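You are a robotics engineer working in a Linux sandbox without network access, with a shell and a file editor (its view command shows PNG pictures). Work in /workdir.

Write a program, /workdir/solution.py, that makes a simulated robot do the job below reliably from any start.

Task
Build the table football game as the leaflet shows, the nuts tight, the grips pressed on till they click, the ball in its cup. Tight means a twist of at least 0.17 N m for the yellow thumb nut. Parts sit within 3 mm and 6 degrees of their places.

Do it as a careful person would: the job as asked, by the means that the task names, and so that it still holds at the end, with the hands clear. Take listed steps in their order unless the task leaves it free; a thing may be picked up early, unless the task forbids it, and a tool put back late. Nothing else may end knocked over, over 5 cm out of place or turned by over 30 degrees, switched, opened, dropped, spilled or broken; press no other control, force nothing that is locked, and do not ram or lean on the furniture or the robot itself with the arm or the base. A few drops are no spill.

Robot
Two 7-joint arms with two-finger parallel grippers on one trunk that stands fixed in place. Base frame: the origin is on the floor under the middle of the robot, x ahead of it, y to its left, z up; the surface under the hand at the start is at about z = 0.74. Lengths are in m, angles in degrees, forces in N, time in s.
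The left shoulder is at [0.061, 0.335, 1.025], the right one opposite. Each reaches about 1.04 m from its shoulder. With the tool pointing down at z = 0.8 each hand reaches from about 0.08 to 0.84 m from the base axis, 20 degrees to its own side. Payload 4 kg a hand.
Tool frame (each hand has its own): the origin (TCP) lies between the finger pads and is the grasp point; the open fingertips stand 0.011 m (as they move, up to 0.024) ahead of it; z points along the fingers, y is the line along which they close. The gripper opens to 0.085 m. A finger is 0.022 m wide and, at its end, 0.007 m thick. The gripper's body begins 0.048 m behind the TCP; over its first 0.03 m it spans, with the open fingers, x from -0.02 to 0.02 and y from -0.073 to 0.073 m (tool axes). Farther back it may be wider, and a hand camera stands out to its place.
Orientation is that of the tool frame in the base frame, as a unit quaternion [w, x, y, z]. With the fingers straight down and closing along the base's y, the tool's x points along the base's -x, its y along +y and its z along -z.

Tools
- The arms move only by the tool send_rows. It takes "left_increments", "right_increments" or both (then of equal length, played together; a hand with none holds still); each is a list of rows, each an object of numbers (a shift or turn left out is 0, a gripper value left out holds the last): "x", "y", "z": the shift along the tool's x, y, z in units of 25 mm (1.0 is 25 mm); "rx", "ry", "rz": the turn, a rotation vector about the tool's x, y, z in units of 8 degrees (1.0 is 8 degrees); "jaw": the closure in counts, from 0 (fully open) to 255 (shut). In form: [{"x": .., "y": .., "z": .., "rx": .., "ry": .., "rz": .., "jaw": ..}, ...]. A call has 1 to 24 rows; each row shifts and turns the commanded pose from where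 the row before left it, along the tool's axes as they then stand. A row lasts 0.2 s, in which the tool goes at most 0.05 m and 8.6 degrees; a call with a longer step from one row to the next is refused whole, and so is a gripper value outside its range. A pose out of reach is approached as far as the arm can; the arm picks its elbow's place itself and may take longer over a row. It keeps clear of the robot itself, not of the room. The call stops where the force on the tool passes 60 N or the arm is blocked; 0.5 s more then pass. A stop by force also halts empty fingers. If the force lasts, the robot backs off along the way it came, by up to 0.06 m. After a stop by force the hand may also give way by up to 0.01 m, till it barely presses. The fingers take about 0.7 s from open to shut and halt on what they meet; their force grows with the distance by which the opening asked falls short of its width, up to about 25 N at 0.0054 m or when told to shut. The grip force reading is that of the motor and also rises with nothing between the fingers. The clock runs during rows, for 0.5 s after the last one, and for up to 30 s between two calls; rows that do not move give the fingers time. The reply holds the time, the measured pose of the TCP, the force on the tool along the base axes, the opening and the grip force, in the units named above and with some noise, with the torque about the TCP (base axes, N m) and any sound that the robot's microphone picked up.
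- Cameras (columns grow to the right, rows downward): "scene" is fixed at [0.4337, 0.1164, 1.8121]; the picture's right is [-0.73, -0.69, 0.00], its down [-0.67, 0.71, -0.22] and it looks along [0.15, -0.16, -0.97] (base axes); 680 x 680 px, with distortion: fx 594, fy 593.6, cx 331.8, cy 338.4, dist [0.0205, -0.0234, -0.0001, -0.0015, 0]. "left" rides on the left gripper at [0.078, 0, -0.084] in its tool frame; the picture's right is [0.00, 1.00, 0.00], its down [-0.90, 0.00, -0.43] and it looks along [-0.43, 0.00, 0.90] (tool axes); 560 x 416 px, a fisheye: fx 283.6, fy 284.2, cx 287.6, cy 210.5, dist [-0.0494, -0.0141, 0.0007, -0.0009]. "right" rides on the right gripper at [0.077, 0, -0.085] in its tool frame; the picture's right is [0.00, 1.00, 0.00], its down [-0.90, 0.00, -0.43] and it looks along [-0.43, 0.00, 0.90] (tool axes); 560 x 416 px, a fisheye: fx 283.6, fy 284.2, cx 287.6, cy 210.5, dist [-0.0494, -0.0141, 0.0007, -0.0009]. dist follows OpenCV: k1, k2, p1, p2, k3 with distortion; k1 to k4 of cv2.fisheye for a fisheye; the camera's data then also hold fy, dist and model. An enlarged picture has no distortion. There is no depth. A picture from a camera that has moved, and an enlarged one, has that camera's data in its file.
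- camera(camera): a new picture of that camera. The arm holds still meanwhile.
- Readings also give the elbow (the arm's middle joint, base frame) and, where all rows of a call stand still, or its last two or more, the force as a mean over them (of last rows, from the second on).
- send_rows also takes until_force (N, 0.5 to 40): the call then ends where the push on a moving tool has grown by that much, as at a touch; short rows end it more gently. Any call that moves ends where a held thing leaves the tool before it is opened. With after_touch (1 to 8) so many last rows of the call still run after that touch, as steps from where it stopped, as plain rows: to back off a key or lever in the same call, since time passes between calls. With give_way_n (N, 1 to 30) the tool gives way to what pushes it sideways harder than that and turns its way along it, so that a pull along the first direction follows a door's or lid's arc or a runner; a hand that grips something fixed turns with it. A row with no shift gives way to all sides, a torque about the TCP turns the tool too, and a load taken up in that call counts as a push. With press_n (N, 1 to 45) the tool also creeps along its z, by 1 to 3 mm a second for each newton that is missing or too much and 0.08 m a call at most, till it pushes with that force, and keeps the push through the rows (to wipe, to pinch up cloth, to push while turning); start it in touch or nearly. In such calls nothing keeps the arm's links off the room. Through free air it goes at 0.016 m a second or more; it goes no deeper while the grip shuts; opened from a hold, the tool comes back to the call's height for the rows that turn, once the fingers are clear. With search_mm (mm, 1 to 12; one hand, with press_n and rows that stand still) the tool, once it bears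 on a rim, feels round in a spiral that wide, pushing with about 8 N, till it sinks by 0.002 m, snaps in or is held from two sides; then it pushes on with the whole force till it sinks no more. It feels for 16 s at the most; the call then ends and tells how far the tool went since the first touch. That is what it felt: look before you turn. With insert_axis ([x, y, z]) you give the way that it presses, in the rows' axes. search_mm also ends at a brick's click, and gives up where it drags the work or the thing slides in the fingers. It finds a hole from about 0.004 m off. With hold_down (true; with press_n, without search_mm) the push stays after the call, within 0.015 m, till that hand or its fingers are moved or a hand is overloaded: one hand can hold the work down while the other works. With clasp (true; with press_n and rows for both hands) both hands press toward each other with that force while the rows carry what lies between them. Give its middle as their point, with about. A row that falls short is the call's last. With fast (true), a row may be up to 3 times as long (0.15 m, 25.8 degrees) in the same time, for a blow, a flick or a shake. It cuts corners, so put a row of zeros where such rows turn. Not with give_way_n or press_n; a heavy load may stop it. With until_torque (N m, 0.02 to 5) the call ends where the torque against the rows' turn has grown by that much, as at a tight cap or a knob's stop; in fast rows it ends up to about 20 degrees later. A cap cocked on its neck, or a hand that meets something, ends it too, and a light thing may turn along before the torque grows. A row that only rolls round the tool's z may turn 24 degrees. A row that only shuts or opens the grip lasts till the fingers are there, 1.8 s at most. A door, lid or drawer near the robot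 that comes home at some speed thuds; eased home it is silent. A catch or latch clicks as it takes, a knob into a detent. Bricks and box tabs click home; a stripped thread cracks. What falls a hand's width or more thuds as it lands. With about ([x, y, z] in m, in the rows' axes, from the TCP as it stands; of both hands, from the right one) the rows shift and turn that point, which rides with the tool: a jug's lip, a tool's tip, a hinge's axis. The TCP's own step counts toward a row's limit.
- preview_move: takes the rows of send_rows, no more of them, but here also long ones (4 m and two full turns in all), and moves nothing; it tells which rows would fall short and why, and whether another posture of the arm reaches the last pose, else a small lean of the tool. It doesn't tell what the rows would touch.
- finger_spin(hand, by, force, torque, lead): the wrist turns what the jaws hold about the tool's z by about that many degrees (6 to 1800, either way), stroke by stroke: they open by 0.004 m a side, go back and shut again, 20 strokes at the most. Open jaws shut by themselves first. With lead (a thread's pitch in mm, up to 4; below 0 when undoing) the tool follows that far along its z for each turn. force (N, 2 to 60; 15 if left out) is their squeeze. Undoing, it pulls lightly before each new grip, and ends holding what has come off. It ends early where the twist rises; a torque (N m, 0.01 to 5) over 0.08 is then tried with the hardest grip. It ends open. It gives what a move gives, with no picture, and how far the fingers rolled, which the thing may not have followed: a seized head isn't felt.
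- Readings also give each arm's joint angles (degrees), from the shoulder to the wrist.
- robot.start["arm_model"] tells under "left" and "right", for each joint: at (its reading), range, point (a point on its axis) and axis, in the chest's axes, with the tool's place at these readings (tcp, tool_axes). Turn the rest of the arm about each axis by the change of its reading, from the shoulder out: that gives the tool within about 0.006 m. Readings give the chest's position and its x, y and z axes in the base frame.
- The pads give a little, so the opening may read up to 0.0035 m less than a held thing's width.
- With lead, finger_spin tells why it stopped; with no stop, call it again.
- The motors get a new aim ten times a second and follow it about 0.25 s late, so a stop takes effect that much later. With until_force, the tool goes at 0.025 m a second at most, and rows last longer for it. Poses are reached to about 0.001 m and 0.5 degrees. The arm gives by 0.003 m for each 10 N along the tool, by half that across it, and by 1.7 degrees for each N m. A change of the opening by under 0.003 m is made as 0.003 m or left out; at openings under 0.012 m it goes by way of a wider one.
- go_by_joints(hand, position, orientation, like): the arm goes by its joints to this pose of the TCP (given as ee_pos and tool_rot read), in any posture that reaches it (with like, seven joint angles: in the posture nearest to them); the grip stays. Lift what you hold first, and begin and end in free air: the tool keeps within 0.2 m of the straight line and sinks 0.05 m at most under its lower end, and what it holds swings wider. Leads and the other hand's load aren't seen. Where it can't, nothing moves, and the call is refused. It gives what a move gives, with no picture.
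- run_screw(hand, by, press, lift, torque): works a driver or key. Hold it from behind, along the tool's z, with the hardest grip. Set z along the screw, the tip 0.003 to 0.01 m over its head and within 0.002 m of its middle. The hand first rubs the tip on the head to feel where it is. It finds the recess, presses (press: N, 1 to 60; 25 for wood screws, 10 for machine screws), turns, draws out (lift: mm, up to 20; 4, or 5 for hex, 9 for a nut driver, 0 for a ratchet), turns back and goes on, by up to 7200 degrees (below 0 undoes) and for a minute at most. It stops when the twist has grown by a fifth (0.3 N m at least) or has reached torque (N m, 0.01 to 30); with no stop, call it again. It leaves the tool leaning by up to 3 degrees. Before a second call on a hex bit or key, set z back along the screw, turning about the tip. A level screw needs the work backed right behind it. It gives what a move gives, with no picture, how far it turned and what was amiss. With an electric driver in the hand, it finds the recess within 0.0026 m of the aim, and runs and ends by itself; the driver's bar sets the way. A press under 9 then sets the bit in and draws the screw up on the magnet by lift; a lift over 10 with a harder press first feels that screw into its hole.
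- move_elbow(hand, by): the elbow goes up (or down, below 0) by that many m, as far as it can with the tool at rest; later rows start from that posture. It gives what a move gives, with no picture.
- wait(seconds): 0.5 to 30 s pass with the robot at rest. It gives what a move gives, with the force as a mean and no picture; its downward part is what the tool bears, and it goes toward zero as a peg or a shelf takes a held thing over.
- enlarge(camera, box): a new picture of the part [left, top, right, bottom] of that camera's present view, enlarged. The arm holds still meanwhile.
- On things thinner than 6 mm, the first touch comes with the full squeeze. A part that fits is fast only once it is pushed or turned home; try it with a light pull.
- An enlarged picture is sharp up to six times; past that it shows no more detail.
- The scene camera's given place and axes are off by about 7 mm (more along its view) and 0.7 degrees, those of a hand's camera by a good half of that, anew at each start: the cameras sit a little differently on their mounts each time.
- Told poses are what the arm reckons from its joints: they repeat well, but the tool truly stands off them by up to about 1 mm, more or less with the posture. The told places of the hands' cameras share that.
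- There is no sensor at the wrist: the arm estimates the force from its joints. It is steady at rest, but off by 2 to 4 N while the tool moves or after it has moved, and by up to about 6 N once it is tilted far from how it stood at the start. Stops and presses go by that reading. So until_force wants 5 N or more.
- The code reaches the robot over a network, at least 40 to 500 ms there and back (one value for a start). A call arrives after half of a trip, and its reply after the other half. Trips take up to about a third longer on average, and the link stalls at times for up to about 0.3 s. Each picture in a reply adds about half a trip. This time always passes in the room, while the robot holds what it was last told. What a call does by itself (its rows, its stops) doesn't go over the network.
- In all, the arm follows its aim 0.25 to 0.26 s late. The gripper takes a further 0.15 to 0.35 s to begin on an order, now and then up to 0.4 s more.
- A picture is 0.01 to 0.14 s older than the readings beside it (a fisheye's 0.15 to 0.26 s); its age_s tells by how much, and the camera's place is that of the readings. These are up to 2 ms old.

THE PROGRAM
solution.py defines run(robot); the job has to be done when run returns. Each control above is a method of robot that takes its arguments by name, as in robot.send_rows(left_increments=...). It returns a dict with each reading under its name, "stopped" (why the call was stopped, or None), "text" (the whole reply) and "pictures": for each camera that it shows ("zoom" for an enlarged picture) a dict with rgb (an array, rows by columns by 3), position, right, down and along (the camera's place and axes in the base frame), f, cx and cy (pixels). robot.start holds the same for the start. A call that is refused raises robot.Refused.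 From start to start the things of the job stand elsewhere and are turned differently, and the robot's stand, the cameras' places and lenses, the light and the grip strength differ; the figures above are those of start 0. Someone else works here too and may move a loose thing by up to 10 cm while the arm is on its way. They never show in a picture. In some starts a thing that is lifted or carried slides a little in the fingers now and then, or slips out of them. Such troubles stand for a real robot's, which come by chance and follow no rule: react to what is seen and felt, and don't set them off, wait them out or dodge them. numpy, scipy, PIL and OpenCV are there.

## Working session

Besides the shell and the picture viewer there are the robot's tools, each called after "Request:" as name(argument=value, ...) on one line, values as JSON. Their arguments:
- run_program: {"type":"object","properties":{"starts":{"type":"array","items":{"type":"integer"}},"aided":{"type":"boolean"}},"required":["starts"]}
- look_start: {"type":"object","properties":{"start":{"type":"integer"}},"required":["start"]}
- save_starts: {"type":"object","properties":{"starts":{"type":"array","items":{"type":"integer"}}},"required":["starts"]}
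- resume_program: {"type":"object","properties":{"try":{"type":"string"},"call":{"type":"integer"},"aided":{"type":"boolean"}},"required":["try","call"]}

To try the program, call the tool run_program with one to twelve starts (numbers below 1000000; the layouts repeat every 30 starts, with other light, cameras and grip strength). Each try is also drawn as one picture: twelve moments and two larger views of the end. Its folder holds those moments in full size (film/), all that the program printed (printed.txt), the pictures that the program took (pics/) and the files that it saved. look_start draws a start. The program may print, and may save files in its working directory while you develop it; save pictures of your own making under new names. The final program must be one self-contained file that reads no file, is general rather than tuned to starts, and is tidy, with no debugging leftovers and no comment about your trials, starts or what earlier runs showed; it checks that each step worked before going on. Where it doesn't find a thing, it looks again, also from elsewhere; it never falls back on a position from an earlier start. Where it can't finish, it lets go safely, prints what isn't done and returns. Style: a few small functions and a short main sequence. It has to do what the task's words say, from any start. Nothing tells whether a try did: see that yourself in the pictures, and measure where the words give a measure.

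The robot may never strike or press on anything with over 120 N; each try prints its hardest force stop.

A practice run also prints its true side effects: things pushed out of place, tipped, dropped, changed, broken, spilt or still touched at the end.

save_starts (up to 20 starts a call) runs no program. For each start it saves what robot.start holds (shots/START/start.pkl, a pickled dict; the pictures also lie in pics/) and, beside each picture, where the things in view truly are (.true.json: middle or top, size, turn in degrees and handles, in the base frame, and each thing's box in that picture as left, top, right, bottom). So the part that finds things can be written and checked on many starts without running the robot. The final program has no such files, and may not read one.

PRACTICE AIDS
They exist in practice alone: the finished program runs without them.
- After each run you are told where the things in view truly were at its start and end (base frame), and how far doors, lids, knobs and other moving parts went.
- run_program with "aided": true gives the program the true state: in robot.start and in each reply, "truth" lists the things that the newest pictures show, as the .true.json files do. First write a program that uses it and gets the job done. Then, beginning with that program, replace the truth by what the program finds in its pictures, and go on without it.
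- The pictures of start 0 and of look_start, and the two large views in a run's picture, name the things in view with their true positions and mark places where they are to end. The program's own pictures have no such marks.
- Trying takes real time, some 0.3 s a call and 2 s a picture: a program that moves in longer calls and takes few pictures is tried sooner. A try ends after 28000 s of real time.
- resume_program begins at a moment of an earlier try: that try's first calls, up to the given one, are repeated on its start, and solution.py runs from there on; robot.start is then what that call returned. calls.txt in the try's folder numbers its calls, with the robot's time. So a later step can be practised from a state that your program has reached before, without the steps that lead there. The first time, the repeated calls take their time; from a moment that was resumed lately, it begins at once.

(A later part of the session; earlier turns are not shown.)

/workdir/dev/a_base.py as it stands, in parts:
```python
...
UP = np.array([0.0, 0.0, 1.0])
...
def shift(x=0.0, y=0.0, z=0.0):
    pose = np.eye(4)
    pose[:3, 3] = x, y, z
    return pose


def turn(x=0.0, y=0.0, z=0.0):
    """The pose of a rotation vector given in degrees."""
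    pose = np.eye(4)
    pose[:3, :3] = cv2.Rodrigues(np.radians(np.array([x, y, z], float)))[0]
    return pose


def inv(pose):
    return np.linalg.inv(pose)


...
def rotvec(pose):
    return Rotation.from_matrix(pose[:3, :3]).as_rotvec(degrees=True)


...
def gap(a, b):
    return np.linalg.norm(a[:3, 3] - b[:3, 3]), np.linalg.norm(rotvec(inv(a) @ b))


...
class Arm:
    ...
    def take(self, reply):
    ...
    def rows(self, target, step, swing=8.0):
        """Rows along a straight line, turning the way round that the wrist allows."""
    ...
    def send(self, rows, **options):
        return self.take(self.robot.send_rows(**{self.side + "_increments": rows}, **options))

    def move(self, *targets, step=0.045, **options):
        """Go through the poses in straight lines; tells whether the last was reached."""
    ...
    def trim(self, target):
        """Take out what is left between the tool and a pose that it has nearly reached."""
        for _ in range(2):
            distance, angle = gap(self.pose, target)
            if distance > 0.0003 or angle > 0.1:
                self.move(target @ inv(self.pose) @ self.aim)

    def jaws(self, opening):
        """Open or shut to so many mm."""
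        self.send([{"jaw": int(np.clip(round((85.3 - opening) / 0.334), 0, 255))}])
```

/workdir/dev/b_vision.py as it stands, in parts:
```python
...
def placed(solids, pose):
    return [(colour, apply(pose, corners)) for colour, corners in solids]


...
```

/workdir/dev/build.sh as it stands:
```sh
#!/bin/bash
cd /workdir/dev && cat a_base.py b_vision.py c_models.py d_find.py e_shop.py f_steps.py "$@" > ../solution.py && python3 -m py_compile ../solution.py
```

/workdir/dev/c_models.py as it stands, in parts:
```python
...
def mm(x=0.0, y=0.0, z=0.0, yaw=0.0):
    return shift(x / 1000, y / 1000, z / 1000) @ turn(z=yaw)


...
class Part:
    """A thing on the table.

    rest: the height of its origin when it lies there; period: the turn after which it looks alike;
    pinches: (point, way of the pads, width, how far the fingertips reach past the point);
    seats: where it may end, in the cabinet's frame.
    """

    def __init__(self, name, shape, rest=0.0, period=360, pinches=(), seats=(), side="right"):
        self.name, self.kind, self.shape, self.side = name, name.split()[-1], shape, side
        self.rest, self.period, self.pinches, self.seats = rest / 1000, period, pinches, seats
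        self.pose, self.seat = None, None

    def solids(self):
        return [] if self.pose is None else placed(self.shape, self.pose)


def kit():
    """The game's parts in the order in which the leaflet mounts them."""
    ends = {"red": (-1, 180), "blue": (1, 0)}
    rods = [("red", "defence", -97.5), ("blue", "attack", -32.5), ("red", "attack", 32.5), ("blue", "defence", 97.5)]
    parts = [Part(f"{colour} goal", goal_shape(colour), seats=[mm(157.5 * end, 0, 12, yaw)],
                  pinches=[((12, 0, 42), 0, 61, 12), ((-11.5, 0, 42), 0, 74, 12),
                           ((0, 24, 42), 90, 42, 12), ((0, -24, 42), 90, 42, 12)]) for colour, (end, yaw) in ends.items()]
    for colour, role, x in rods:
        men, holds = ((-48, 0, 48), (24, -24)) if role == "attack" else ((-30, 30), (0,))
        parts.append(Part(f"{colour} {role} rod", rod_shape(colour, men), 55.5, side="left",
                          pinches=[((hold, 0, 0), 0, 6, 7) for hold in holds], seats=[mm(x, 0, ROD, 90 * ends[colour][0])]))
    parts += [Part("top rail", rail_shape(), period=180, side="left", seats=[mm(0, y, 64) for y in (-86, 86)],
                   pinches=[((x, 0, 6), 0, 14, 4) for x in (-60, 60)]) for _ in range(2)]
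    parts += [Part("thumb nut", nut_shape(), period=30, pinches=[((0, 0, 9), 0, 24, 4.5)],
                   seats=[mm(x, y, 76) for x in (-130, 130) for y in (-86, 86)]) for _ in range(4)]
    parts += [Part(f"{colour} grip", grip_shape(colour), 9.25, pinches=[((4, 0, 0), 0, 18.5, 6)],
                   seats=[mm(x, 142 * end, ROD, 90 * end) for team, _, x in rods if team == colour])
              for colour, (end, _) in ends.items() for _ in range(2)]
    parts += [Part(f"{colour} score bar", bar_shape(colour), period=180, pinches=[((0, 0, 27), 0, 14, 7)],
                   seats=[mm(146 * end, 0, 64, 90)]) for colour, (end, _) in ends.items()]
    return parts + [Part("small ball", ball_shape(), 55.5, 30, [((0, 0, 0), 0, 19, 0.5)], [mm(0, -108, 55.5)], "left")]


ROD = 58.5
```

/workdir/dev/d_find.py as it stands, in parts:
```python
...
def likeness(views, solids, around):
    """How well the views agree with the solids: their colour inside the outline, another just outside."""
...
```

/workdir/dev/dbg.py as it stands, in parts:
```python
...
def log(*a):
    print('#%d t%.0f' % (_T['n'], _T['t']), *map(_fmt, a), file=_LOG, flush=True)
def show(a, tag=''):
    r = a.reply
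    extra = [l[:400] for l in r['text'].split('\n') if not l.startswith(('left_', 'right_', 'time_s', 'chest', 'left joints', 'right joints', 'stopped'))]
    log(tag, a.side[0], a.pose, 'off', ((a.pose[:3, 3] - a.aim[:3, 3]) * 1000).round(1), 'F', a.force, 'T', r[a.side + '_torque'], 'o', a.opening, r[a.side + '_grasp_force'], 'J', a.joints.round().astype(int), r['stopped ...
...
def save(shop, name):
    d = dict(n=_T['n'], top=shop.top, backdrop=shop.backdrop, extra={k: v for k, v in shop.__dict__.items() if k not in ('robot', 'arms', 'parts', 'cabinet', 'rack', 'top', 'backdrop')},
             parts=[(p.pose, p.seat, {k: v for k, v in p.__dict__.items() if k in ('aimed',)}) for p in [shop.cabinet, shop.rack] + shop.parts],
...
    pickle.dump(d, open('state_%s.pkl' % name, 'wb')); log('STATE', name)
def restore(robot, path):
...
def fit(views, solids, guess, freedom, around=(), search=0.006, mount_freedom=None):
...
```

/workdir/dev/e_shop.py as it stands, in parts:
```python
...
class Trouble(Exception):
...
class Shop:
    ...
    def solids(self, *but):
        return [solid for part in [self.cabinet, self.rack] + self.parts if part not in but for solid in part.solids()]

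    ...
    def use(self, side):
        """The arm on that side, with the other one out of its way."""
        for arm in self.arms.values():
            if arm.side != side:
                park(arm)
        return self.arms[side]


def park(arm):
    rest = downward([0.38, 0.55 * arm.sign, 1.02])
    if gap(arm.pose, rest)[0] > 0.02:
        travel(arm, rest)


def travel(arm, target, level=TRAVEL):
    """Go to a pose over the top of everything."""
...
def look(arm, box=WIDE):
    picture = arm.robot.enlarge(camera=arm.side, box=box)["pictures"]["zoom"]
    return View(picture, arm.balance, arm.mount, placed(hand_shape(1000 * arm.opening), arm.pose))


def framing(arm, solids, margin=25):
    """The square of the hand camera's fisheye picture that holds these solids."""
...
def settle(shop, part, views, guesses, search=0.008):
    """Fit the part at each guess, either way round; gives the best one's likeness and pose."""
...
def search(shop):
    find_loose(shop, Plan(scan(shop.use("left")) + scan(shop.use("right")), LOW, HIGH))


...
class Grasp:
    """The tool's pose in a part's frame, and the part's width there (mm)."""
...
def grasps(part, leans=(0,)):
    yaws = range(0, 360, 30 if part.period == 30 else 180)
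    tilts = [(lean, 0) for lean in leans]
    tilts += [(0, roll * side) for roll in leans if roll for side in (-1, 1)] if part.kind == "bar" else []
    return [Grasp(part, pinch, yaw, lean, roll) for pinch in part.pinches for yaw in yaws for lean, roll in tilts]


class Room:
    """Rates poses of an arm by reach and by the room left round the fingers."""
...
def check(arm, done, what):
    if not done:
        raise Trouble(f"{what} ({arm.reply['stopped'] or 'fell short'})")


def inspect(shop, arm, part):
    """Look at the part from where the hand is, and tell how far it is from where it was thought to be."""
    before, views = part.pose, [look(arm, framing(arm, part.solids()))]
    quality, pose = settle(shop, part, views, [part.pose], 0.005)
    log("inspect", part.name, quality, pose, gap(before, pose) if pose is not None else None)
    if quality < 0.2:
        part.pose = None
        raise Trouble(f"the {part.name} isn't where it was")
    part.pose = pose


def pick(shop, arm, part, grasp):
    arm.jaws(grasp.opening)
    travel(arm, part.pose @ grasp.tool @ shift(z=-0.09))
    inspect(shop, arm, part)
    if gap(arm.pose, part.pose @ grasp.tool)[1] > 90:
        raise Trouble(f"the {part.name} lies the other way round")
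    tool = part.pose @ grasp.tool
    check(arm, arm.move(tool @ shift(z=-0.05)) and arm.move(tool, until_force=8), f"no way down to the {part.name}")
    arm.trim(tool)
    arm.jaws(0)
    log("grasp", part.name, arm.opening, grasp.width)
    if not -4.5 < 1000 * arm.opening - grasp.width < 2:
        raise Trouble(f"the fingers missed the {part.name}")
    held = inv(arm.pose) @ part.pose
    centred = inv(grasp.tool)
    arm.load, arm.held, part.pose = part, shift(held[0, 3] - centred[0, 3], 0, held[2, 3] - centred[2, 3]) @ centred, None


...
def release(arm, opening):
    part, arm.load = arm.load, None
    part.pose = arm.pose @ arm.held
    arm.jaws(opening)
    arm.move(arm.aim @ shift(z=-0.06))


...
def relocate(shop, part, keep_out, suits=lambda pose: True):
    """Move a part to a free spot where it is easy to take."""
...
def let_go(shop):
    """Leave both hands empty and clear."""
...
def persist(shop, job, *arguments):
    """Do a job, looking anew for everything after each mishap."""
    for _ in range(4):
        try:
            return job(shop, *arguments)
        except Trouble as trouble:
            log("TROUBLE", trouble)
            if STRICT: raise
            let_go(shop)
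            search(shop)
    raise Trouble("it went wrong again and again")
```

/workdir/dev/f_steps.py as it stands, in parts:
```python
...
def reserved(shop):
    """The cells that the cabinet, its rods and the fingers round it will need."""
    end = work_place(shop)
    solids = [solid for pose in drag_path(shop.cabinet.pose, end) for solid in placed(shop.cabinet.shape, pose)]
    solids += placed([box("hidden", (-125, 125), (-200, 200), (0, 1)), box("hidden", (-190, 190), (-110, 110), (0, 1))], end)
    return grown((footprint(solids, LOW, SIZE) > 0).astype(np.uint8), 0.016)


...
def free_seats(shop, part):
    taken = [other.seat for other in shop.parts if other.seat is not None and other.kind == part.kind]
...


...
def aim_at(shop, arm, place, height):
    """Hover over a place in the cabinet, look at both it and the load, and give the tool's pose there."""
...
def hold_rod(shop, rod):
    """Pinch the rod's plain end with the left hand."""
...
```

```bash
cd /workdir/dev; cat f_steps.py dbg.py x1.py x2.py x3.py w.py
```

```text
# ---------------------------------------------------------------- making room

def work_place(shop):
    """Where both hands reach all of the cabinet from straight above."""
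    edge = LOW[0] + CELL * shop.top[:, cells([0.5, -0.07])[1]].argmax()
    yaw = heading(shop.cabinet.pose)
    return shift(max(0.53, edge + 0.1), -0.07, TABLE) @ turn(z=yaw + wrap(90 - yaw, 180))


def drag_path(start, end):
    """Poses of the cabinet on its way; it turns only once it has left its neighbours."""
    spin = wrap(heading(end) - heading(start))
    return [shift(*start[:3, 3] * (1 - part) + end[:3, 3] * part) @ turn(z=heading(start) + spin * max(0, part - 0.15) / 0.85)
            for part in np.linspace(0, 1, 14)]


def reserved(shop):
    """The cells that the cabinet, its rods and the fingers round it will need."""
    end = work_place(shop)
    solids = [solid for pose in drag_path(shop.cabinet.pose, end) for solid in placed(shop.cabinet.shape, pose)]
    solids += placed([box("hidden", (-125, 125), (-200, 200), (0, 1)), box("hidden", (-190, 190), (-110, 110), (0, 1))], end)
    return grown((footprint(solids, LOW, SIZE) > 0).astype(np.uint8), 0.016)


def clear_way(shop):
    keep_out = reserved(shop)
    for part in sorted(shop.parts, key=lambda part: -max(corners[:, 2].max() for _, corners in part.shape)):
        if part.rest < 0.05 and part.seat is None and (keep_out * footprint(part.solids(), LOW, SIZE)).any():
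            relocate(shop, part, keep_out)


def sight_cabinet(shop, views, search=0.003):
    pose, share, _ = fit(views, shop.cabinet.shape, shop.cabinet.pose, [5, 5, 0.3, 0.02, 0.02, 2], shop.solids(shop.cabinet), search)
    log("cabinet", share, pose, (inv(shop.cabinet.pose) @ pose)[:3, 3] * 1000)
    if share < 0.3:
        raise Trouble("the cabinet isn't where it was")
    shop.cabinet.pose = pose


def drag(shop):
    """Pull the cabinet to the work place by the wall that leads the way."""
    cabinet = shop.cabinet
    path = drag_path(cabinet.pose, work_place(shop))
    way = path[-1][:3, 3] - path[0][:3, 3]
    pinches = [((x, y, 52), 0, 12, 14) for x in (-65, 65) for y in (-86, 86)]
    pinches += [((x, y, 52), 90, 12, 14) for x in (-146, 146) for y in (-52, 52)]
    options = []
    for arm in shop.arms.values():
        room = Room(shop, arm, cabinet)
        for grasp in (Grasp(cabinet, pinch, yaw, 0) for pinch in pinches for yaw in (0, 180)):
            levers = [(pose @ grasp.tool)[:2, 3] - pose[:2, 3] for pose in path]
            astray = np.mean([np.linalg.norm(lever / np.linalg.norm(lever) - way[:2] / np.linalg.norm(way)) for lever in levers])
            options.append((sum(room.cost(pose @ grasp.tool, 30) for pose in path[::6]) / 3 + 3 * astray, arm, grasp))
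    cost, arm, grasp = min(options, key=lambda option: option[0])
    log("drag", cost, arm.side, grasp.tool, path[0], path[-1])
    if cost == np.inf:
        raise Trouble("the cabinet is out of reach")
    shop.use(arm.side).jaws(28)
    travel(arm, cabinet.pose @ grasp.tool @ shift(z=-0.09))
    sight_cabinet(shop, [look(arm)])
    check(arm, arm.move(cabinet.pose @ grasp.tool, until_force=8), "no way down to the cabinet's wall")
    arm.jaws(0)
    arm.move(*[pose @ grasp.tool for pose in path], step=0.008, until_force=30)
    cabinet.pose = path[-1]
    arm.jaws(28)
    arm.move(arm.aim @ shift(z=-0.06))
    travel(arm, downward([0.52, -0.07, 0.97]))
    cabinet.pose = None
    if not locate(shop, cabinet, Plan([look(arm)], (0.3, -0.4), (0.9, 0.4))):
        raise Trouble("the cabinet isn't found")


# ---------------------------------------------------------------- mounting

ENTRY = {"goal": 52, "rod": 11, "rail": 24, "nut": 12, "bar": 12, "ball": 12, "grip": 0}


def free_seats(shop, part):
    taken = [other.seat for other in shop.parts if other.seat is not None and other.kind == part.kind]
    return [seat for seat in part.seats if not any(np.allclose(seat, other) for other in taken)]


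def ways(shop, part, room, pose, leans=(0,)):
    """The easiest grasp that takes the part from this pose to a seat: (cost, grasp, seat, turn there)."""
    options = [(np.inf, None, None, 0)]
    for grasp in grasps(part, leans):
        cost = room.cost(pose @ grasp.tool, grasp.opening) + grasp.effort
        for seat in free_seats(shop, part)[:1] if cost < np.inf else []:
            for yaw in range(0, 360, max(90, part.period)):
                there = room.cost(shop.cabinet.pose @ seat @ turn(z=yaw) @ grasp.tool, grasp.width + 8)
                options.append((cost + there, grasp, seat, yaw))
    return min(options, key=lambda option: option[0])


def bring(shop, part, leans=(0,)):
    """Take the part and hold it over its seat; gives the grasp, the seat and the part's pose there."""
    arm = shop.use(part.side)
    room = Room(shop, arm, part)
    if ways(shop, part, room, part.pose, leans)[0] == np.inf:
        relocate(shop, part, reserved(shop), lambda spot: ways(shop, part, room, spot, leans)[0] < np.inf)
    cost, grasp, seat, yaw = ways(shop, part, room, part.pose, leans)
    log("way", part.name, cost, grasp and grasp.tool, seat, yaw)
    if grasp is None:
        raise Trouble(f"the {part.name} can't be brought to its seat")
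    pick(shop, arm, part, grasp)
    return arm, grasp, seat, seat @ turn(z=yaw)


def aim_at(shop, arm, place, height):
    """Hover over a place in the cabinet, look at both it and the load, and give the tool's pose there."""
    travel(arm, shift(z=height) @ shop.cabinet.pose @ place @ inv(arm.held))
    view = look(arm)
    view.blind += [("hidden", corners) for _, corners in placed(arm.load.shape, arm.pose @ arm.held)]
    sight_cabinet(shop, [view])
    arm.held = inspect_hold(arm) @ arm.held
    return shop.cabinet.pose @ place @ inv(arm.held)


def mount(shop, part):
    arm, grasp, seat, place = bring(shop, part)
    entry = ENTRY[part.kind] / 1000
    tool = aim_at(shop, arm, place, entry + 0.025)
    above = shift(z=entry + 0.004) @ tool
    arm.move(above, until_force=6)
    arm.trim(above)
    show(arm, "above")
    arm.move(shift(z=-entry - 0.007) @ arm.aim, step=0.002, until_force=6)
    show(arm, "down")
    log("short by", 1000 * (arm.pose[:3, 3] - tool[:3, 3]))
    if arm.pose[2, 3] - tool[2, 3] > 0.003:
        arm.send([{}] * 4, press_n=10, search_mm=4)
        arm.aim = arm.pose
        show(arm, "search")
        log("short by", 1000 * (arm.pose[:3, 3] - tool[:3, 3]))
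    release(arm, grasp.width + 8)
    part.pose, part.seat = shop.cabinet.pose @ place, seat
    view = look(arm, framing(arm, part.solids()))
    pose, share, _ = fit([view], part.shape, part.pose, [3, 3, 3, 2, 2, 2], shop.solids(part), 0.004)
    log("seated", part.name, share, likeness([view], placed(part.shape, pose), shop.solids(part)), (inv(part.pose) @ pose)[:3, 3] * 1000, rotvec(inv(part.pose) @ pose))


def screw_nut(shop, part):
    arm, grasp, seat, place = bring(shop, part)
    tool = aim_at(shop, arm, place, 0.03)
    above = shift(z=0.016) @ tool
    arm.move(above, until_force=6)
    arm.trim(above)
    arm.move(shift(z=-0.014) @ arm.aim, step=0.002, until_force=5)
    show(arm, "down")
    log("short by", 1000 * (arm.pose[:3, 3] - tool[:3, 3]))
    for k in range(4):
        arm.take(shop.robot.finger_spin(hand=arm.side, by=1800, lead=1.5, torque=0.22))
        show(arm, "spin")
        if arm.reply["stopped"]:
            break
    arm.take(shop.robot.finger_spin(hand=arm.side, by=90, lead=1.0, torque=SNUG))
    show(arm, "snug")
    arm.aim = arm.pose
    release(arm, grasp.width + 8)
    part.pose, part.seat = shop.cabinet.pose @ place, seat
    view = look(arm, framing(arm, part.solids()))
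    pose, share, _ = fit([view], part.shape, part.pose, [0.5, 0.5, 6, .1, .1, .1], shop.solids(part), 0.004)
    log("seated", part.name, share, likeness([view], placed(part.shape, pose), shop.solids(part)), (inv(part.pose) @ pose)[:3, 3] * 1000, rotvec(inv(part.pose) @ pose))


def hold_rod(shop, rod):
    """Pinch the rod's plain end with the left hand."""
    arm = shop.arms["left"]
    room = Room(shop, arm, rod)
    options = [Grasp(rod, ((x, 0, 0), 0, 6, 7), yaw, lean) for x in (-108, -112) for yaw in (0, 180) for lean in (0, -12, 12)]
    grasp = min(options, key=lambda grasp: room.cost(rod.pose @ grasp.tool, 16) + grasp.effort)
    log("hold", rod.name, room.cost(rod.pose @ grasp.tool, 16), grasp.tool)
    arm.jaws(16)
    tool = rod.pose @ grasp.tool
    travel(arm, tool @ shift(z=-0.05))
    check(arm, arm.move(tool, until_force=8), f"no way down to the {rod.name}")
    arm.trim(tool)
    arm.jaws(0)
    show(arm, "rod held")


def press_grip(shop, part):
    arm, grasp, seat, place = bring(shop, part, (0, -15, 15))
    rod = min((rod for rod in shop.parts if rod.kind == "rod"), key=lambda rod: abs(rod.seat[0, 3] - seat[0, 3]))
    clear = place @ mm(x=28)
    tool = aim_at(shop, arm, clear, 0.04)
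    arm.move(tool, until_force=6)
    arm.trim(tool)
    hold_rod(shop, rod)
    left = shop.arms["left"]
    axis = (shop.cabinet.pose @ place)[:3, 0]
    def depth():
        return (inv(shop.cabinet.pose @ place) @ arm.pose @ arm.held)[:3, 3] * 1000
    look(arm, framing(arm, placed(part.shape, arm.pose @ arm.held), 50))
    arm.move(shift(*-0.04 * axis) @ arm.aim, step=0.002, until_force=6)
    show(arm, "touch"); log(depth(), left.take(arm.reply) and left.force)
    look(arm, framing(arm, placed(part.shape, arm.pose @ arm.held), 50))
    arm.send([{}] * 4, press_n=25, search_mm=3, insert_axis=(-axis @ arm.pose[:3, :3]).tolist())
    arm.aim = arm.pose
    show(arm, "press"); log(depth(), left.take(arm.reply) and left.force)
    look(arm, framing(arm, placed(part.shape, arm.pose @ arm.held), 50))
    arm.move(shift(*0.006 * axis) @ arm.aim, step=0.001, until_force=6)
    show(arm, "pull"); log(depth(), left.take(arm.reply) and left.force)
    release(arm, grasp.width + 10)
    left.jaws(16)
    left.move(left.aim @ shift(z=-0.06))
    part.pose, part.seat = shop.cabinet.pose @ place, seat
    view = look(arm, framing(arm, part.solids()))
    pose, share, _ = fit([view], part.shape, part.pose, [10, 1, 0.3, 3, .1, .1], shop.solids(part), 0.01)
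    log("seated", part.name, share, likeness([view], placed(part.shape, pose), shop.solids(part)), (inv(part.pose) @ pose)[:3, 3] * 1000, rotvec(inv(part.pose) @ pose))


import pickle, time, os
_LOG = open('log.txt', 'w')
_T = {'robot': None, 'n': 0, 't': 0}
def _fmt(v):
    if isinstance(v, np.ndarray) and v.shape == (4, 4):
        s = np.linalg.norm(slant(v))
        return '[%.1f %.1f %.1f y%.1f%s]' % (*(v[:3, 3] * 1000), heading(v), ' s%.1f' % s if s > 0.05 else '')
    if isinstance(v, (float, np.floating)): return '%.4g' % v
    if isinstance(v, np.ndarray): return str(np.round(v, 2))
    if isinstance(v, tuple): return '(' + ','.join(map(_fmt, v)) + ')'
    return str(v)
def log(*a):
    print('#%d t%.0f' % (_T['n'], _T['t']), *map(_fmt, a), file=_LOG, flush=True)
def show(a, tag=''):
    r = a.reply
    extra = [l[:400] for l in r['text'].split('\n') if not l.startswith(('left_', 'right_', 'time_s', 'chest', 'left joints', 'right joints', 'stopped'))]
    log(tag, a.side[0], a.pose, 'off', ((a.pose[:3, 3] - a.aim[:3, 3]) * 1000).round(1), 'F', a.force, 'T', r[a.side + '_torque'], 'o', a.opening, r[a.side + '_grasp_force'], 'J', a.joints.round().astype(int), r['stopped'] and r['stopped'][:200], *extra)
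class Spy:
    def __init__(self, robot, first=0):
        self.r = robot; self.start = robot.start; self.Refused = robot.Refused; _T['n'] = first
    def __getattr__(self, name):
        f = getattr(self.r, name)
        def call(**k):
            _T['n'] += 1
            r = f(**k)
            _T['t'] = r.get('time_s', _T['t'])
            if 'truth' in r: _T['truth'] = r['truth']
            t = r.get('text', '')
            for l in t.split('\n'):
                if l.lower().startswith(('sound', 'heard', 'microphone')): log('SOUND', l[:150])
            return r
        return call
_look = look
def look(arm, box=WIDE):
    v = _look(arm, box)
    os.makedirs('v', exist_ok=True)
    q = View.__new__(View); q.__dict__ = dict(v.__dict__); q.rgb = (np.clip(v.rgb / 1.6, 0, 1) * 255).astype('u1')
    pickle.dump(dict(q.__dict__, tool=arm.pose, side=arm.side), open('v/%d.pkl' % _T['n'], 'wb'))
    return v
def save(shop, name):
    d = dict(n=_T['n'], top=shop.top, backdrop=shop.backdrop, extra={k: v for k, v in shop.__dict__.items() if k not in ('robot', 'arms', 'parts', 'cabinet', 'rack', 'top', 'backdrop')},
             parts=[(p.pose, p.seat, {k: v for k, v in p.__dict__.items() if k in ('aimed',)}) for p in [shop.cabinet, shop.rack] + shop.parts],
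             arms={s: {k: v for k, v in a.__dict__.items() if k not in ('robot', 'reply', 'load', 'lens')} for s, a in shop.arms.items()})
    pickle.dump(d, open('state_%s.pkl' % name, 'wb')); log('STATE', name)
def restore(robot, path):
    d = pickle.load(open('/workdir/runs/' + path, 'rb'))
    r0 = pickle.load(open('/workdir/shots/0/start.pkl', 'rb'))
    spy = Spy(robot, d['n']); spy.start = pickle.load(open('/workdir/shots/%d/start.pkl' % int(path.split('/')[0].split('start')[1]), 'rb'))
    shop = Shop(spy)
    shop.top, shop.backdrop = d['top'], d['backdrop']; shop.__dict__.update(d['extra'])
    for p, (pose, seat, more) in zip([shop.cabinet, shop.rack] + shop.parts, d['parts']): p.pose, p.seat = pose, seat; p.__dict__.update(more)
    for s, a in shop.arms.items(): a.__dict__.update(d['arms'][s])
    return shop
_fit = fit
def fit(views, solids, guess, freedom, around=(), search=0.006, mount_freedom=None):
    out = _fit(views, solids, guess, freedom, around, search, mount_freedom)
    if len(views) <= 2:
        v = views[-1]; im = np.clip(v.rgb * 190, 0, 255).astype('u1')[:, :, ::-1].copy()
        P, n, c = v.outline(placed(solids, out[0]), around)
        if len(P):
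            m, f = v.edges(P, n, c, 3)
            for u, mm_, ff in zip(v.project(P), m, f):
                cv2.circle(im, tuple(np.round(u * 8).astype(int)), 5, (255, 255, 0) if ff and abs(mm_) < 1.5 else (255, 0, 255), -1, shift=3)
        os.makedirs('f', exist_ok=True); k = 0
        while os.path.exists('f/%d_%d.jpg' % (_T['n'], k)): k += 1
        cv2.imwrite('f/%d_%d.jpg' % (_T['n'], k), im, [1, 92])
    return out
np.set_printoptions(suppress=True, precision=2, linewidth=200)
STRICT = False
def run(robot):
    shop=Shop(Spy(robot))
    plan=survey(shop)
    save(shop,'survey')
    im=np.dstack([shop.top*60+reserved(shop)*90,np.clip((shop.heights()-TABLE)*3000,0,255),plan.layer('dark',0.75)*255]).astype('u1');cv2.imwrite('map.png',im[::-1,::-1])
    persist(shop,clear_way)
    save(shop,'cleared')
    drag(shop)
    for s in ('left','right'):
        calibrate(shop,shop.use(s),[],shop.cabinet.pose[:3,3]+[0,0,0.17])
    save(shop,'dragged')
STRICT=True
def run(robot):
    shop=restore(robot,'010_start0/state_dragged.pkl')
    for i,p in enumerate(shop.parts[:9]):
        persist(shop,screw_nut if p.kind=='nut' else mount,p)
        save(shop,str(i))
STRICT=True;SNUG=0.35
def run(robot):
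    shop=restore(robot,'013_start0/state_8.pkl')
    for i in (13,15):
        press_grip(shop,shop.parts[i])
# w.py RUN cols size N... : montage of saved views (N) or fit overlays (N_k)
import sys,pickle,cv2,numpy as np
run=sys.argv[1];cols=int(sys.argv[2]);S=int(sys.argv[3]);ims=[]
for n in sys.argv[4:]:
    r=run
    if '/' in n: r,n=n.split('/')
    im=cv2.imread(f'/workdir/runs/{r}/f/{n}.jpg') if '_' in n else np.clip((pickle.load(open(f'/workdir/runs/{r}/v/{n}.pkl','rb'))['rgb'][:,:,::-1]/255*1.3)**0.8*255,0,255).astype('u1')
    im=cv2.resize(im,(S,S),interpolation=cv2.INTER_AREA);cv2.putText(im,n,(4,16),0,0.5,(255,0,255),1);ims.append(im)
while len(ims)%cols: ims.append(ims[0]*0)
cv2.imwrite('/workdir/dev/v.png',np.vstack([np.hstack(ims[i:i+cols]) for i in range(0,len(ims),cols)]))
```

View /workdir/start0/pics/000_scene.png

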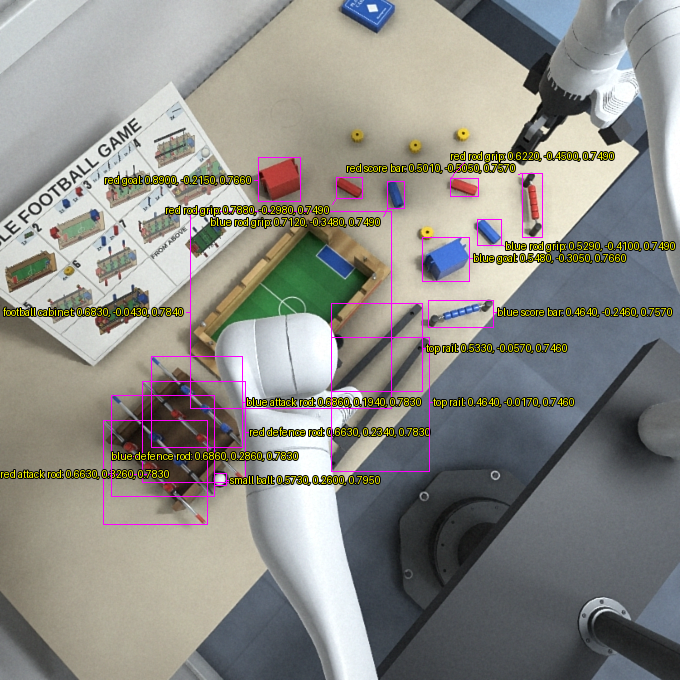

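```bash
cd /workdir; ls runs runs/016_start0 runs/016_start0/*/ | head -80; cat runs/016_start0/log.txt | cut -c1-420; cat runs/016_start0/printed.txt | head -60; nproc; free -g
```

```text
runs:
002_start1
004_start1
005_start1
006_start23
007_start23
008_start0
008_start16
008_start17
008_start18
008_start21
008_start26
008_start5
008_start8
009_start0
010_start0
010_start18
011_start0
012_start0
013_start0
014_start0
015_start0
016_start0

runs/016_start0:
calls.txt
f
film
film.png
log.txt
pics
printed.txt
solution.py
v

runs/016_start0/f/:
340_0.jpg
340_1.jpg
347_0.jpg
348_0.jpg
369_0.jpg
373_0.jpg
373_1.jpg

runs/016_start0/film/:
00_847s.png
01_847s.png
02_847s.png
03_894s.png
04_894s.png
05_894s.png
06_894s.png
07_894s.png
08_894s.png
09_923s.png
10_923s.png
11_923s.png

runs/016_start0/pics/:
385_zoom.json
385_zoom.png
390_zoom.json
390_zoom.png
397_zoom.json
397_zoom.png
398_zoom.json
398_zoom.png
408_zoom.json
408_zoom.png
411_zoom.json
411_zoom.png
413_zoom.json
413_zoom.png
420_zoom.json
420_zoom.png
424_zoom.json
424_zoom.png

runs/016_start0/v/:
340.pkl
#335 t0 way red grip 0.5314 [4.0 -0.0 18.2 y180.0] [-97.5 -142.0 58.5 y-90.0] 0
#340 t857 ends (0.78,-159.7) (0.5902,20.31)
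#340 t857 inspect red grip 0.78 [622.8 -450.3 749.3 y-159.7] (0.0003241,0.2815)
#345 t866 grasp red grip 0.0188 18.5
#347 t872 cabinet 0.9 [532.1 -71.1 740.0 y-90.0] [-0.14 -0.63 -0.1 ]
#348 t872 hold red grip 0.6514 0.9308 [-0.01 -0.45 -0.62] [ 0.03 -0.53  0.05]
#351 t878 hold red defence rod 0.5035 [-112.0 -0.0 17.2 y180.0]
#357 t891 rod held l [644.7 26.6 815.8 y0.1 s0.4] off [ 0.6  1.9 -2.7] F [-0.1  3.6  0.3] T [0.07, -0.06, -0.14] o 0.0061 23.2 J [ 22  61 -14  50  14  70 -34] None
#359 t894 touch r [372.6 25.8 814.7 y-0.1 s0.4] off [0. 0. 0.] F [-0.8 -1.3  2.3] T [0.1, -0.1, 0.11] o 0.0188 25.1 J [ 38  40 -16  99  15  44 -62] stopped in row 10 (right hand): the force on the tool changed by as much as was asked; the commanded pose now lies on the row's line, as far along as the tool got
#359 t894 [14.17  0.25 -0.92] [-0.2  1.3 -0.7]
#361 t900 SOUND heard: snap
#361 t900 press r [410.8 26.8 815.3 y0.3 s3.2] off [0. 0. 0.] F [-1.7  0.1  1.2] T [-0.27, -0.3, 0.0] o 0.0183 24.5 J [ 33  44 -18  90  13  51 -55] stopped in row 4 (right hand): it sank and bears again, or is held from two sides; the commanded pose is now the measured one the right tool went since the first touch: [0.0354, 0.0005, 0.0005] heard: snap
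#361 t900 [-22.96  -0.73  -0.48] [ 0.8  1.  -0.8]
#363 t903 pull r [408.4 26.8 815.7 y0.2 s3.5] off [0. 0. 0.] F [0.8 0.5 0.6] T [-0.28, -0.01, -0.02] o 0.0183 25.5 J [ 34  44 -18  90  13  51 -55] stopped in row 6 (right hand): the force on the tool changed by as much as was asked; the commanded pose now lies on the row's line, as far along as the tool got
#363 t903 [-20.5   -0.72  -0.09] [-1.6  2.  -2.2]
#369 t911 seated red grip 0.7427 0.6064 [-16.25  -0.17   0.21] [ 2.53 -0.01  0.15]
#370 t916 way blue grip 1.437 [4.0 -0.0 18.2 y180.0] [-32.5 142.0 58.5 y90.0] 0
#373 t922 ends (0.5561,171.4) (0.8234,-8.579)
#373 t922 inspect blue grip 0.8234 [528.9 -409.6 749.3 y-8.6] (0.0005117,179.9)
Traceback (most recent call last):
  File "solution.py", line 1197, in run
    press_grip(shop,shop.parts[i])
    ~~~~~~~~~~^^^^^^^^^^^^^^^^^^^^
  File "solution.py", line 1094, in press_grip
    arm, grasp, seat, place = bring(shop, part, (0, -15, 15))
                              ~~~~~^^^^^^^^^^^^^^^^^^^^^^^^^^
  File "solution.py", line 1016, in bring
    pick(shop, arm, part, grasp)
    ~~~~^^^^^^^^^^^^^^^^^^^^^^^^
  File "solution.py", line 833, in pick
    raise Trouble(f"the {part.name} lies the other way round")
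<run_path>.Trouble: the blue grip lies the other way round
2
               total        used        free      shared  buff/cache   available
Mem:               3           0           3           0           0           3
Swap:              0           0           0
```

```bash
cd /workdir/dev && python3 - <<'E'
import re
s=open('c_models.py').read()
s=s.replace("""    pinches: (point, way of the pads, width, how far the fingertips reach past the point);
    seats: where it may end, in the cabinet's frame.
""","""    pinches: (point, way of the pads, width, how far the fingertips reach past the point);
    seats: where it may end, in the cabinet's frame.
""")
s=s.replace("seats=[mm(x, 142 * end, ROD, 90 * end)","seats=[mm(x, 136.5 * end, ROD, 90 * end)")
s=s.replace("[((0, 0, 0), 0, 19, 0.5)]","[((0, 0, 0), 0, 19, 1)]")
open('c_models.py','w').write(s)
s=open('f_steps.py').read()
i=s.index('def ways(');j=s.index('def aim_at(')
s=s[:i]+'''def twists(part):
    """The turns that leave a part as good in its seat, each with a cost."""
    if part.kind == "grip":
        return [(turn(x=roll), abs(roll) / 60) for roll in (0, -22.5, 22.5)]
    leans = (0, -15, 15) if part.kind == "ball" else (0,)
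    return [(turn(x=lean) @ turn(z=yaw), abs(lean) / 15) for lean in leans for yaw in range(0, 360, part.period)]


def ways(shop, part, room, pose):
    """The easiest grasp that takes the part from this pose to its seat: (cost, grasp, pose in the cabinet)."""
    seat, options = free_seats(shop, part)[0], [(np.inf, None, None)]
    takes = [(room.cost(pose @ grasp.tool, grasp.opening) + grasp.effort, grasp) for grasp in grasps(part)]
    for cost, grasp in sorted(takes, key=lambda take: take[0])[:1 if part.period == 30 else None]:
        for twist, effort in twists(part) if cost < np.inf else []:
            tool = shop.cabinet.pose @ seat @ twist @ grasp.tool
            ahead = shop.cabinet.pose @ seat @ twist @ mm(x=45 * (part.kind == "grip")) @ grasp.tool
            inward = shop.cabinet.pose[:2, 3] - tool[:2, 3]
            effort += 0.3 * (1 - tool[:2, 0] @ inward / (np.linalg.norm(inward) + 0.03))
            options.append((cost + effort + room.cost(ahead, grasp.width + 8), grasp, seat @ twist))
    return min(options, key=lambda option: option[0])


def bring(shop, part):
    """Take the part; gives the arm, the grasp, the seat and the part's pose there."""
    arm = shop.use(part.side)
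    room = Room(shop, arm, part)
    if ways(shop, part, room, part.pose)[0] == np.inf:
        relocate(shop, part, reserved(shop), lambda spot: ways(shop, part, room, spot)[0] < np.inf)
    cost, grasp, place = ways(shop, part, room, part.pose)
    log("way", part.name, cost, grasp and grasp.tool, place)
    if grasp is None:
        raise Trouble(f"the {part.name} can't be brought to its seat")
    pick(shop, arm, part, grasp)
    return arm, grasp, free_seats(shop, part)[0], place


'''+s[j:]
i=s.index('def hold_rod(')
s=s[:i]+'''def back_rod(shop, rod):
    """Set the left hand's shut fingers behind the rod's plain end."""
    arm = shop.arms["left"]
    room, home = Room(shop, arm, rod), shop.cabinet.pose @ rod.seat
    stops = [Grasp(rod, ((-124, 0, 0), 0, 0, 10), yaw, 0, roll).tool for yaw in (0, 180) for roll in (-25, 25)]
    stop = min((stop for stop in stops if (home @ stop)[1, 2] < 0), key=lambda stop: room.cost(home @ mm(x=-20) @ stop, 0))
    log("back", rod.name, room.cost(home @ mm(x=-20) @ stop, 0), stop)
    arm.jaws(0)
    travel(arm, shift(z=0.05) @ home @ mm(x=-20) @ stop)
    check(arm, arm.move(home @ mm(x=-20) @ stop, home @ stop, until_force=8), f"no way to the end of the {rod.name}")
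    arm.trim(home @ stop)
    show(arm, "rod backed")
    return home @ mm(x=-10) @ stop


def press_grip(shop, part):
    arm, grasp, seat, place = bring(shop, part)
    rod = min((rod for rod in shop.parts if rod.kind == "rod"), key=lambda rod: abs(rod.seat[0, 3] - seat[0, 3]))
    aim_at(shop, arm, place @ mm(x=45), 0.04)
    def at(out):
        return shop.cabinet.pose @ place @ mm(x=out) @ inv(arm.held)
    check(arm, arm.move(at(45), at(27), until_force=8), f"no way to the tip of the {rod.name}")
    arm.trim(at(27))
    away = back_rod(shop, rod)
    left = shop.arms["left"]
    axis = (shop.cabinet.pose @ place)[:3, 0]
    def depth():
        left.take(arm.reply)
        return (inv(shop.cabinet.pose @ place) @ arm.pose @ arm.held)[:3, 3] * 1000, arm.force, left.force, left.pose
    look(arm, framing(arm, placed(part.shape, arm.pose @ arm.held), 50))
    look(left)
    if MODE.pop(0):
        for k in range(18):
            arm.send(arm.rows(shift(*-0.002 * axis) @ arm.aim, 0.002) + [{}] * 3)
            arm.aim = shift(*-0.002 * axis) @ arm.aim
            log(*depth())
            if "snap" in arm.reply["text"] or np.linalg.norm(arm.force) > 32:
                break
    else:
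        arm.move(shift(*-0.03 * axis) @ arm.aim, step=0.002, until_force=6)
        show(arm, "touch"); log(*depth())
        arm.send([{}] * 4, press_n=25, search_mm=3, insert_axis=(-axis @ arm.pose[:3, :3]).tolist())
        arm.aim = arm.pose
        show(arm, "press"); log(*depth())
    look(arm, framing(arm, placed(part.shape, arm.pose @ arm.held), 50))
    arm.move(at(0))
    show(arm, "back"); log(*depth())
    left.move(away, shift(z=0.06) @ away)
    release(arm, grasp.width + 10)
    part.pose, part.seat = shop.cabinet.pose @ place, seat
    view = look(arm, framing(arm, part.solids()))
    pose, share, _ = fit([view], part.shape, part.pose, [10, 1, 0.3, 3, .1, .1], shop.solids(part), 0.01)
    log("seated", part.name, share, likeness([view], placed(part.shape, pose), shop.solids(part)), (inv(part.pose) @ pose)[:3, 3] * 1000, rotvec(inv(part.pose) @ pose))
'''
s=s.replace("""lead=1.5, torque=0.22""","""lead=1.0, torque=SNUG""").replace("""    arm.take(shop.robot.finger_spin(hand=arm.side, by=90, lead=1.0, torque=SNUG))
    show(arm, "snug")
""","")
open('f_steps.py','w').write(s)
s=open('e_shop.py').read()
s=s.replace("""            if STRICT: raise
            let_go(shop)
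            search(shop)""","""            if STRICT and "other way" not in str(trouble): raise
            let_go(shop)
            if any(part.pose is None for part in shop.parts):
                search(shop)""")
s=s.replace("""    if not -4.5 < 1000 * arm.opening - grasp.width < 2:
""","""    if not -4.5 < 1000 * arm.opening - grasp.width < 2:
        part.pose = None
""")
s=s.replace("""    check(arm, arm.move(tool @ shift(z=-0.05)) and arm.move(tool, until_force=8), f"no way down to the {part.name}")
    arm.trim(tool)
""","""    check(arm, arm.move(tool @ shift(z=-0.05)) and arm.move(tool @ shift(z=-0.004 * (part.kind == "ball")), until_force=8), f"no way down to the {part.name}")
    if part.kind == "ball":
        arm.jaws(23)
        arm.move(tool @ shift(z=0.004), step=0.001, until_force=5)
        show(arm, "rim"); log(1000 * (arm.pose[:3, 3] - tool[:3, 3]))
    else:
        arm.trim(tool)
""")
open('e_shop.py','w').write(s)
E
cat > x3.py <<'E'
STRICT=True;SNUG=0.3;MODE=[1,0,1,0]
def run(robot):
    shop=restore(robot,'013_start0/state_8.pkl')
    for i in range(9,19):
        p=shop.parts[i]
        persist(shop,{'nut':screw_nut,'grip':press_grip}.get(p.kind,mount),p)
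        save(shop,str(i))
    for a in shop.arms.values(): park(a)
E
./build.sh dbg.py x3.py
```

```text
(no output)
```

Request:
resume_program(try="013_start0", call=335)

```text
start 0: the program crashed; ended at 858 s after 5 calls; force stops 0; side effects: none; picture: runs/017_start0/film.png
truly, at the start (base frame, m): football cabinet middle [0.683, -0.043, 0.784], turned -88.0 degrees; red defence rod middle [0.663, 0.234, 0.783], turned -90.0 degrees; blue attack rod middle [0.686, 0.194, 0.783], turned 90.0 degrees; red attack rod middle [0.663, 0.326, 0.783], turned -90.0 degrees; blue defence rod middle [0.686, 0.286, 0.783], turned 90.0 degrees; red goal middle [0.89, -0.215, 0.766], turned 156.0 degrees; red score bar middle [0.501, -0.505, 0.757], turned -135.0 degrees; top rail middle [0.464, -0.017, 0.746], turned 95.0 degrees; blue goal middle [0.548, -0.305, 0.766], turned 161.0 degrees; blue score bar middle [0.464, -0.246, 0.757], turned -31.0 degrees; top rail middle [0.533, -0.057, 0.746], turned -92.0 degrees; small ball middle [0.573, 0.26, 0.795], turned -90.0 degrees; red rod grip middle [0.788, -0.298, 0.749], turned -80.0 degrees; blue rod grip middle [0.712, -0.348, 0.749], turned 60.0 degrees; red rod grip middle [0.622, -0.45, 0.749], turned -70.0 degrees; blue rod grip middle [0.529, -0.41, 0.749], turned 81.0 degrees
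truly, at the end (base frame, m): football cabinet middle [0.517, -0.072, 0.784], turned -90.0 degrees; red defence rod middle [0.522, 0.027, 0.786], turned -90.0 degrees; blue attack rod middle [0.544, -0.039, 0.786], turned 90.0 degrees; red attack rod middle [0.522, -0.104, 0.786], turned -90.0 degrees; blue defence rod middle [0.544, -0.17, 0.786], turned 90.0 degrees; red goal middle [0.533, 0.085, 0.778], turned 90.0 degrees; red score bar middle [0.501, -0.505, 0.757], turned -135.0 degrees; top rail middle [0.446, -0.072, 0.81], turned 90.0 degrees; blue goal middle [0.533, -0.229, 0.778], turned -90.0 degrees; blue score bar middle [0.597, -0.555, 0.757], turned -31.0 degrees; top rail middle [0.618, -0.072, 0.81], turned 90.0 degrees; small ball middle [0.573, 0.26, 0.795], turned -90.0 degrees; red rod grip middle [0.788, -0.298, 0.749], turned -80.0 degrees; blue rod grip middle [0.712, -0.348, 0.749], turned 60.0 degrees; red rod grip middle [0.622, -0.45, 0.749], turned -70.0 degrees; blue rod grip middle [0.529, -0.41, 0.749], turned 81.0 degrees
Traceback (most recent call last):
  File "solution.py", line 1221, in run
    persist(shop,{'nut':screw_nut,'grip':press_grip}.get(p.kind,mount),p)
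    ~~~~~~~^^^^^^^^^^^^^^^^^^^^^^^^^^^^^^^^^^^^^^^^^^^^^^^^^^^^^^^^^^^^^^
  File "solution.py", line 909, in persist
    return job(shop, *arguments)
  File "solution.py", line 1071, in screw_nut
    arm, grasp, seat, place = bring(shop, part)
                              ~~~~~^^^^^^^^^^^^
  File "solution.py", line 1033, in bring
    pick(shop, arm, part, grasp)
    ~~~~^^^^^^^^^^^^^^^^^^^^^^^^
  File "solution.py", line 831, in pick
    inspect(shop, arm, part)
    ~~~~~~~^^^^^^^^^^^^^^^^^
  File "solution.py", line 824, in inspect
    raise Trouble(f"the {part.name} isn't where it was")
<run_path>.Trouble: the thumb nut isn't where it was
```

```bash
cd /workdir/runs; cut -c1-330 017_start0/log.txt
```

```text
#335 t0 way thumb nut 0.8679 [0.0 0.0 28.4 y-30.0] [-130.0 86.0 76.0 y90.0]
#340 t857 inspect thumb nut 0.09551 [697.8 -535.8 740.0 y27.9] (0.0007118,1.694)
#340 t857 TROUBLE the thumb nut isn't where it was
```

```bash
cd /workdir/dev; python3 w.py 017_start0 2 480 340 340_0
```

```text
(no output)
```

View /workdir/dev/v.png

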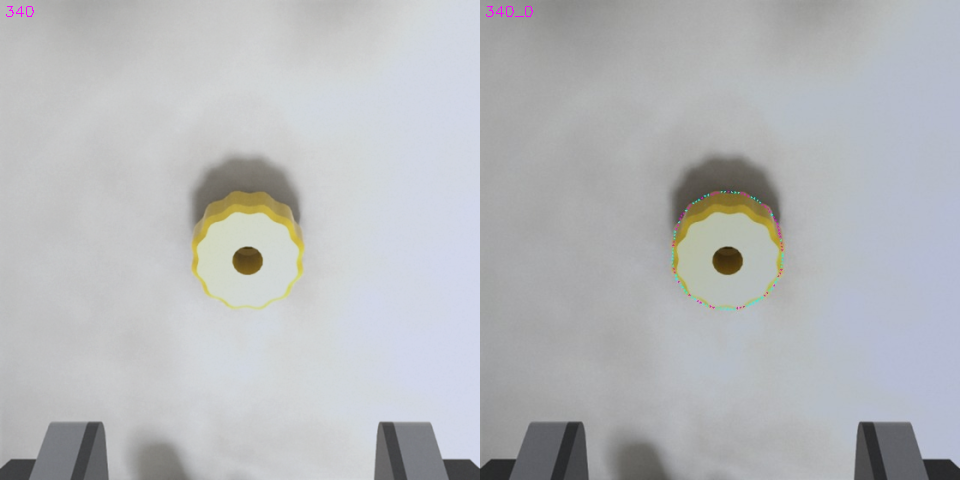

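```bash
cd /workdir/dev && python3 - <<'E'
s=open('e_shop.py').read()
i=s.index('def inspect(');j=s.index('def pick(')
s=s[:i]+'''def sidestep(arm):
    """Move the camera a little toward the shoulder, which also takes it out of a glare."""
    aside = arm.aim[:3, 1] * [1, 1, 0]
    arm.move(shift(*0.08 * aside * np.sign(aside @ (arm.shoulder - arm.aim[:3, 3])) + 0.01 * UP) @ arm.aim)


def inspect(shop, arm, part):
    """Look closely at where the part lies, twice if the first look is in doubt."""
    views, before = [], part.pose
    for needed in (0.4, 0.2):
        if views:
            sidestep(arm)
        views.append(look(arm, framing(arm, part.solids())))
        quality, pose = settle(shop, part, views, [part.pose], 0.005)
        log("inspect", part.name, quality, pose, gap(before, pose) if pose is not None else None)
        if quality > needed:
            part.pose = pose
            return
    part.pose = None
    raise Trouble(f"the {part.name} isn't where it was")


'''+s[j:]
s=s.replace("""    check(arm, arm.move(tool @ shift(z=-0.05)) and""","""    check(arm, arm.move(tool @ shift(z=-0.09), tool @ shift(z=-0.05)) and""")
open('e_shop.py','w').write(s)
E
./build.sh dbg.py x3.py
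```

```text
(no output)
```

Request:
resume_program(try="013_start0", call=335)

```text
start 0: the program crashed; ended at 1950 s after 317 calls; force stops 0; side effects: none; picture: runs/018_start0/film.png
truly, at the start (base frame, m): football cabinet middle [0.683, -0.043, 0.784], turned -88.0 degrees; red defence rod middle [0.663, 0.234, 0.783], turned -90.0 degrees; blue attack rod middle [0.686, 0.194, 0.783], turned 90.0 degrees; red attack rod middle [0.663, 0.326, 0.783], turned -90.0 degrees; blue defence rod middle [0.686, 0.286, 0.783], turned 90.0 degrees; red goal middle [0.89, -0.215, 0.766], turned 156.0 degrees; red score bar middle [0.501, -0.505, 0.757], turned -135.0 degrees; top rail middle [0.464, -0.017, 0.746], turned 95.0 degrees; blue goal middle [0.548, -0.305, 0.766], turned 161.0 degrees; blue score bar middle [0.464, -0.246, 0.757], turned -31.0 degrees; top rail middle [0.533, -0.057, 0.746], turned -92.0 degrees; small ball middle [0.573, 0.26, 0.795], turned -90.0 degrees; red rod grip middle [0.788, -0.298, 0.749], turned -80.0 degrees; blue rod grip middle [0.712, -0.348, 0.749], turned 60.0 degrees; red rod grip middle [0.622, -0.45, 0.749], turned -70.0 degrees; blue rod grip middle [0.529, -0.41, 0.749], turned 81.0 degrees
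truly, at the end (base frame, m): football cabinet middle [0.513, -0.073, 0.784], turned -91.0 degrees; red defence rod middle [0.522, 0.026, 0.786], turned -91.0 degrees; blue attack rod middle [0.533, -0.039, 0.786], turned 89.0 degrees; red attack rod middle [0.516, -0.105, 0.786], turned -91.0 degrees; blue defence rod middle [0.519, -0.172, 0.786], turned 89.0 degrees; red goal middle [0.531, 0.085, 0.778], turned 89.0 degrees; red score bar middle [0.531, 0.073, 0.821], turned -91.0 degrees; top rail middle [0.442, -0.071, 0.81], turned 89.0 degrees; blue goal middle [0.525, -0.23, 0.778], turned -91.0 degrees; blue score bar middle [0.525, -0.219, 0.821], turned -92.0 degrees; top rail middle [0.614, -0.075, 0.81], turned 89.0 degrees; small ball middle [0.573, 0.26, 0.795], turned -90.0 degrees; red rod grip middle [0.394, 0.028, 0.797], turned -92.0 degrees; blue rod grip middle [0.661, -0.042, 0.797], turned 86.0 degrees; red rod grip middle [0.39, -0.103, 0.798], turned -91.0 degrees; blue rod grip middle [0.647, -0.143, 0.75], turned -92.0 degrees
Traceback (most recent call last):
  File "solution.py", line 1232, in run
    persist(shop,{'nut':screw_nut,'grip':press_grip}.get(p.kind,mount),p)
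    ~~~~~~~^^^^^^^^^^^^^^^^^^^^^^^^^^^^^^^^^^^^^^^^^^^^^^^^^^^^^^^^^^^^^^
  File "solution.py", line 920, in persist
    return job(shop, *arguments)
  File "solution.py", line 1059, in mount
    arm, grasp, seat, place = bring(shop, part)
                              ~~~~~^^^^^^^^^^^^
  File "solution.py", line 1039, in bring
    relocate(shop, part, reserved(shop), lambda spot: ways(shop, part, room, spot)[0] < np.inf)
    ~~~~~~~~^^^^^^^^^^^^^^^^^^^^^^^^^^^^^^^^^^^^^^^^^^^^^^^^^^^^^^^^^^^^^^^^^^^^^^^^^^^^^^^^^^^
  File "solution.py", line 902, in relocate
    raise Trouble(f"the {part.name} can't be moved")
<run_path>.Trouble: the small ball can't be moved
```

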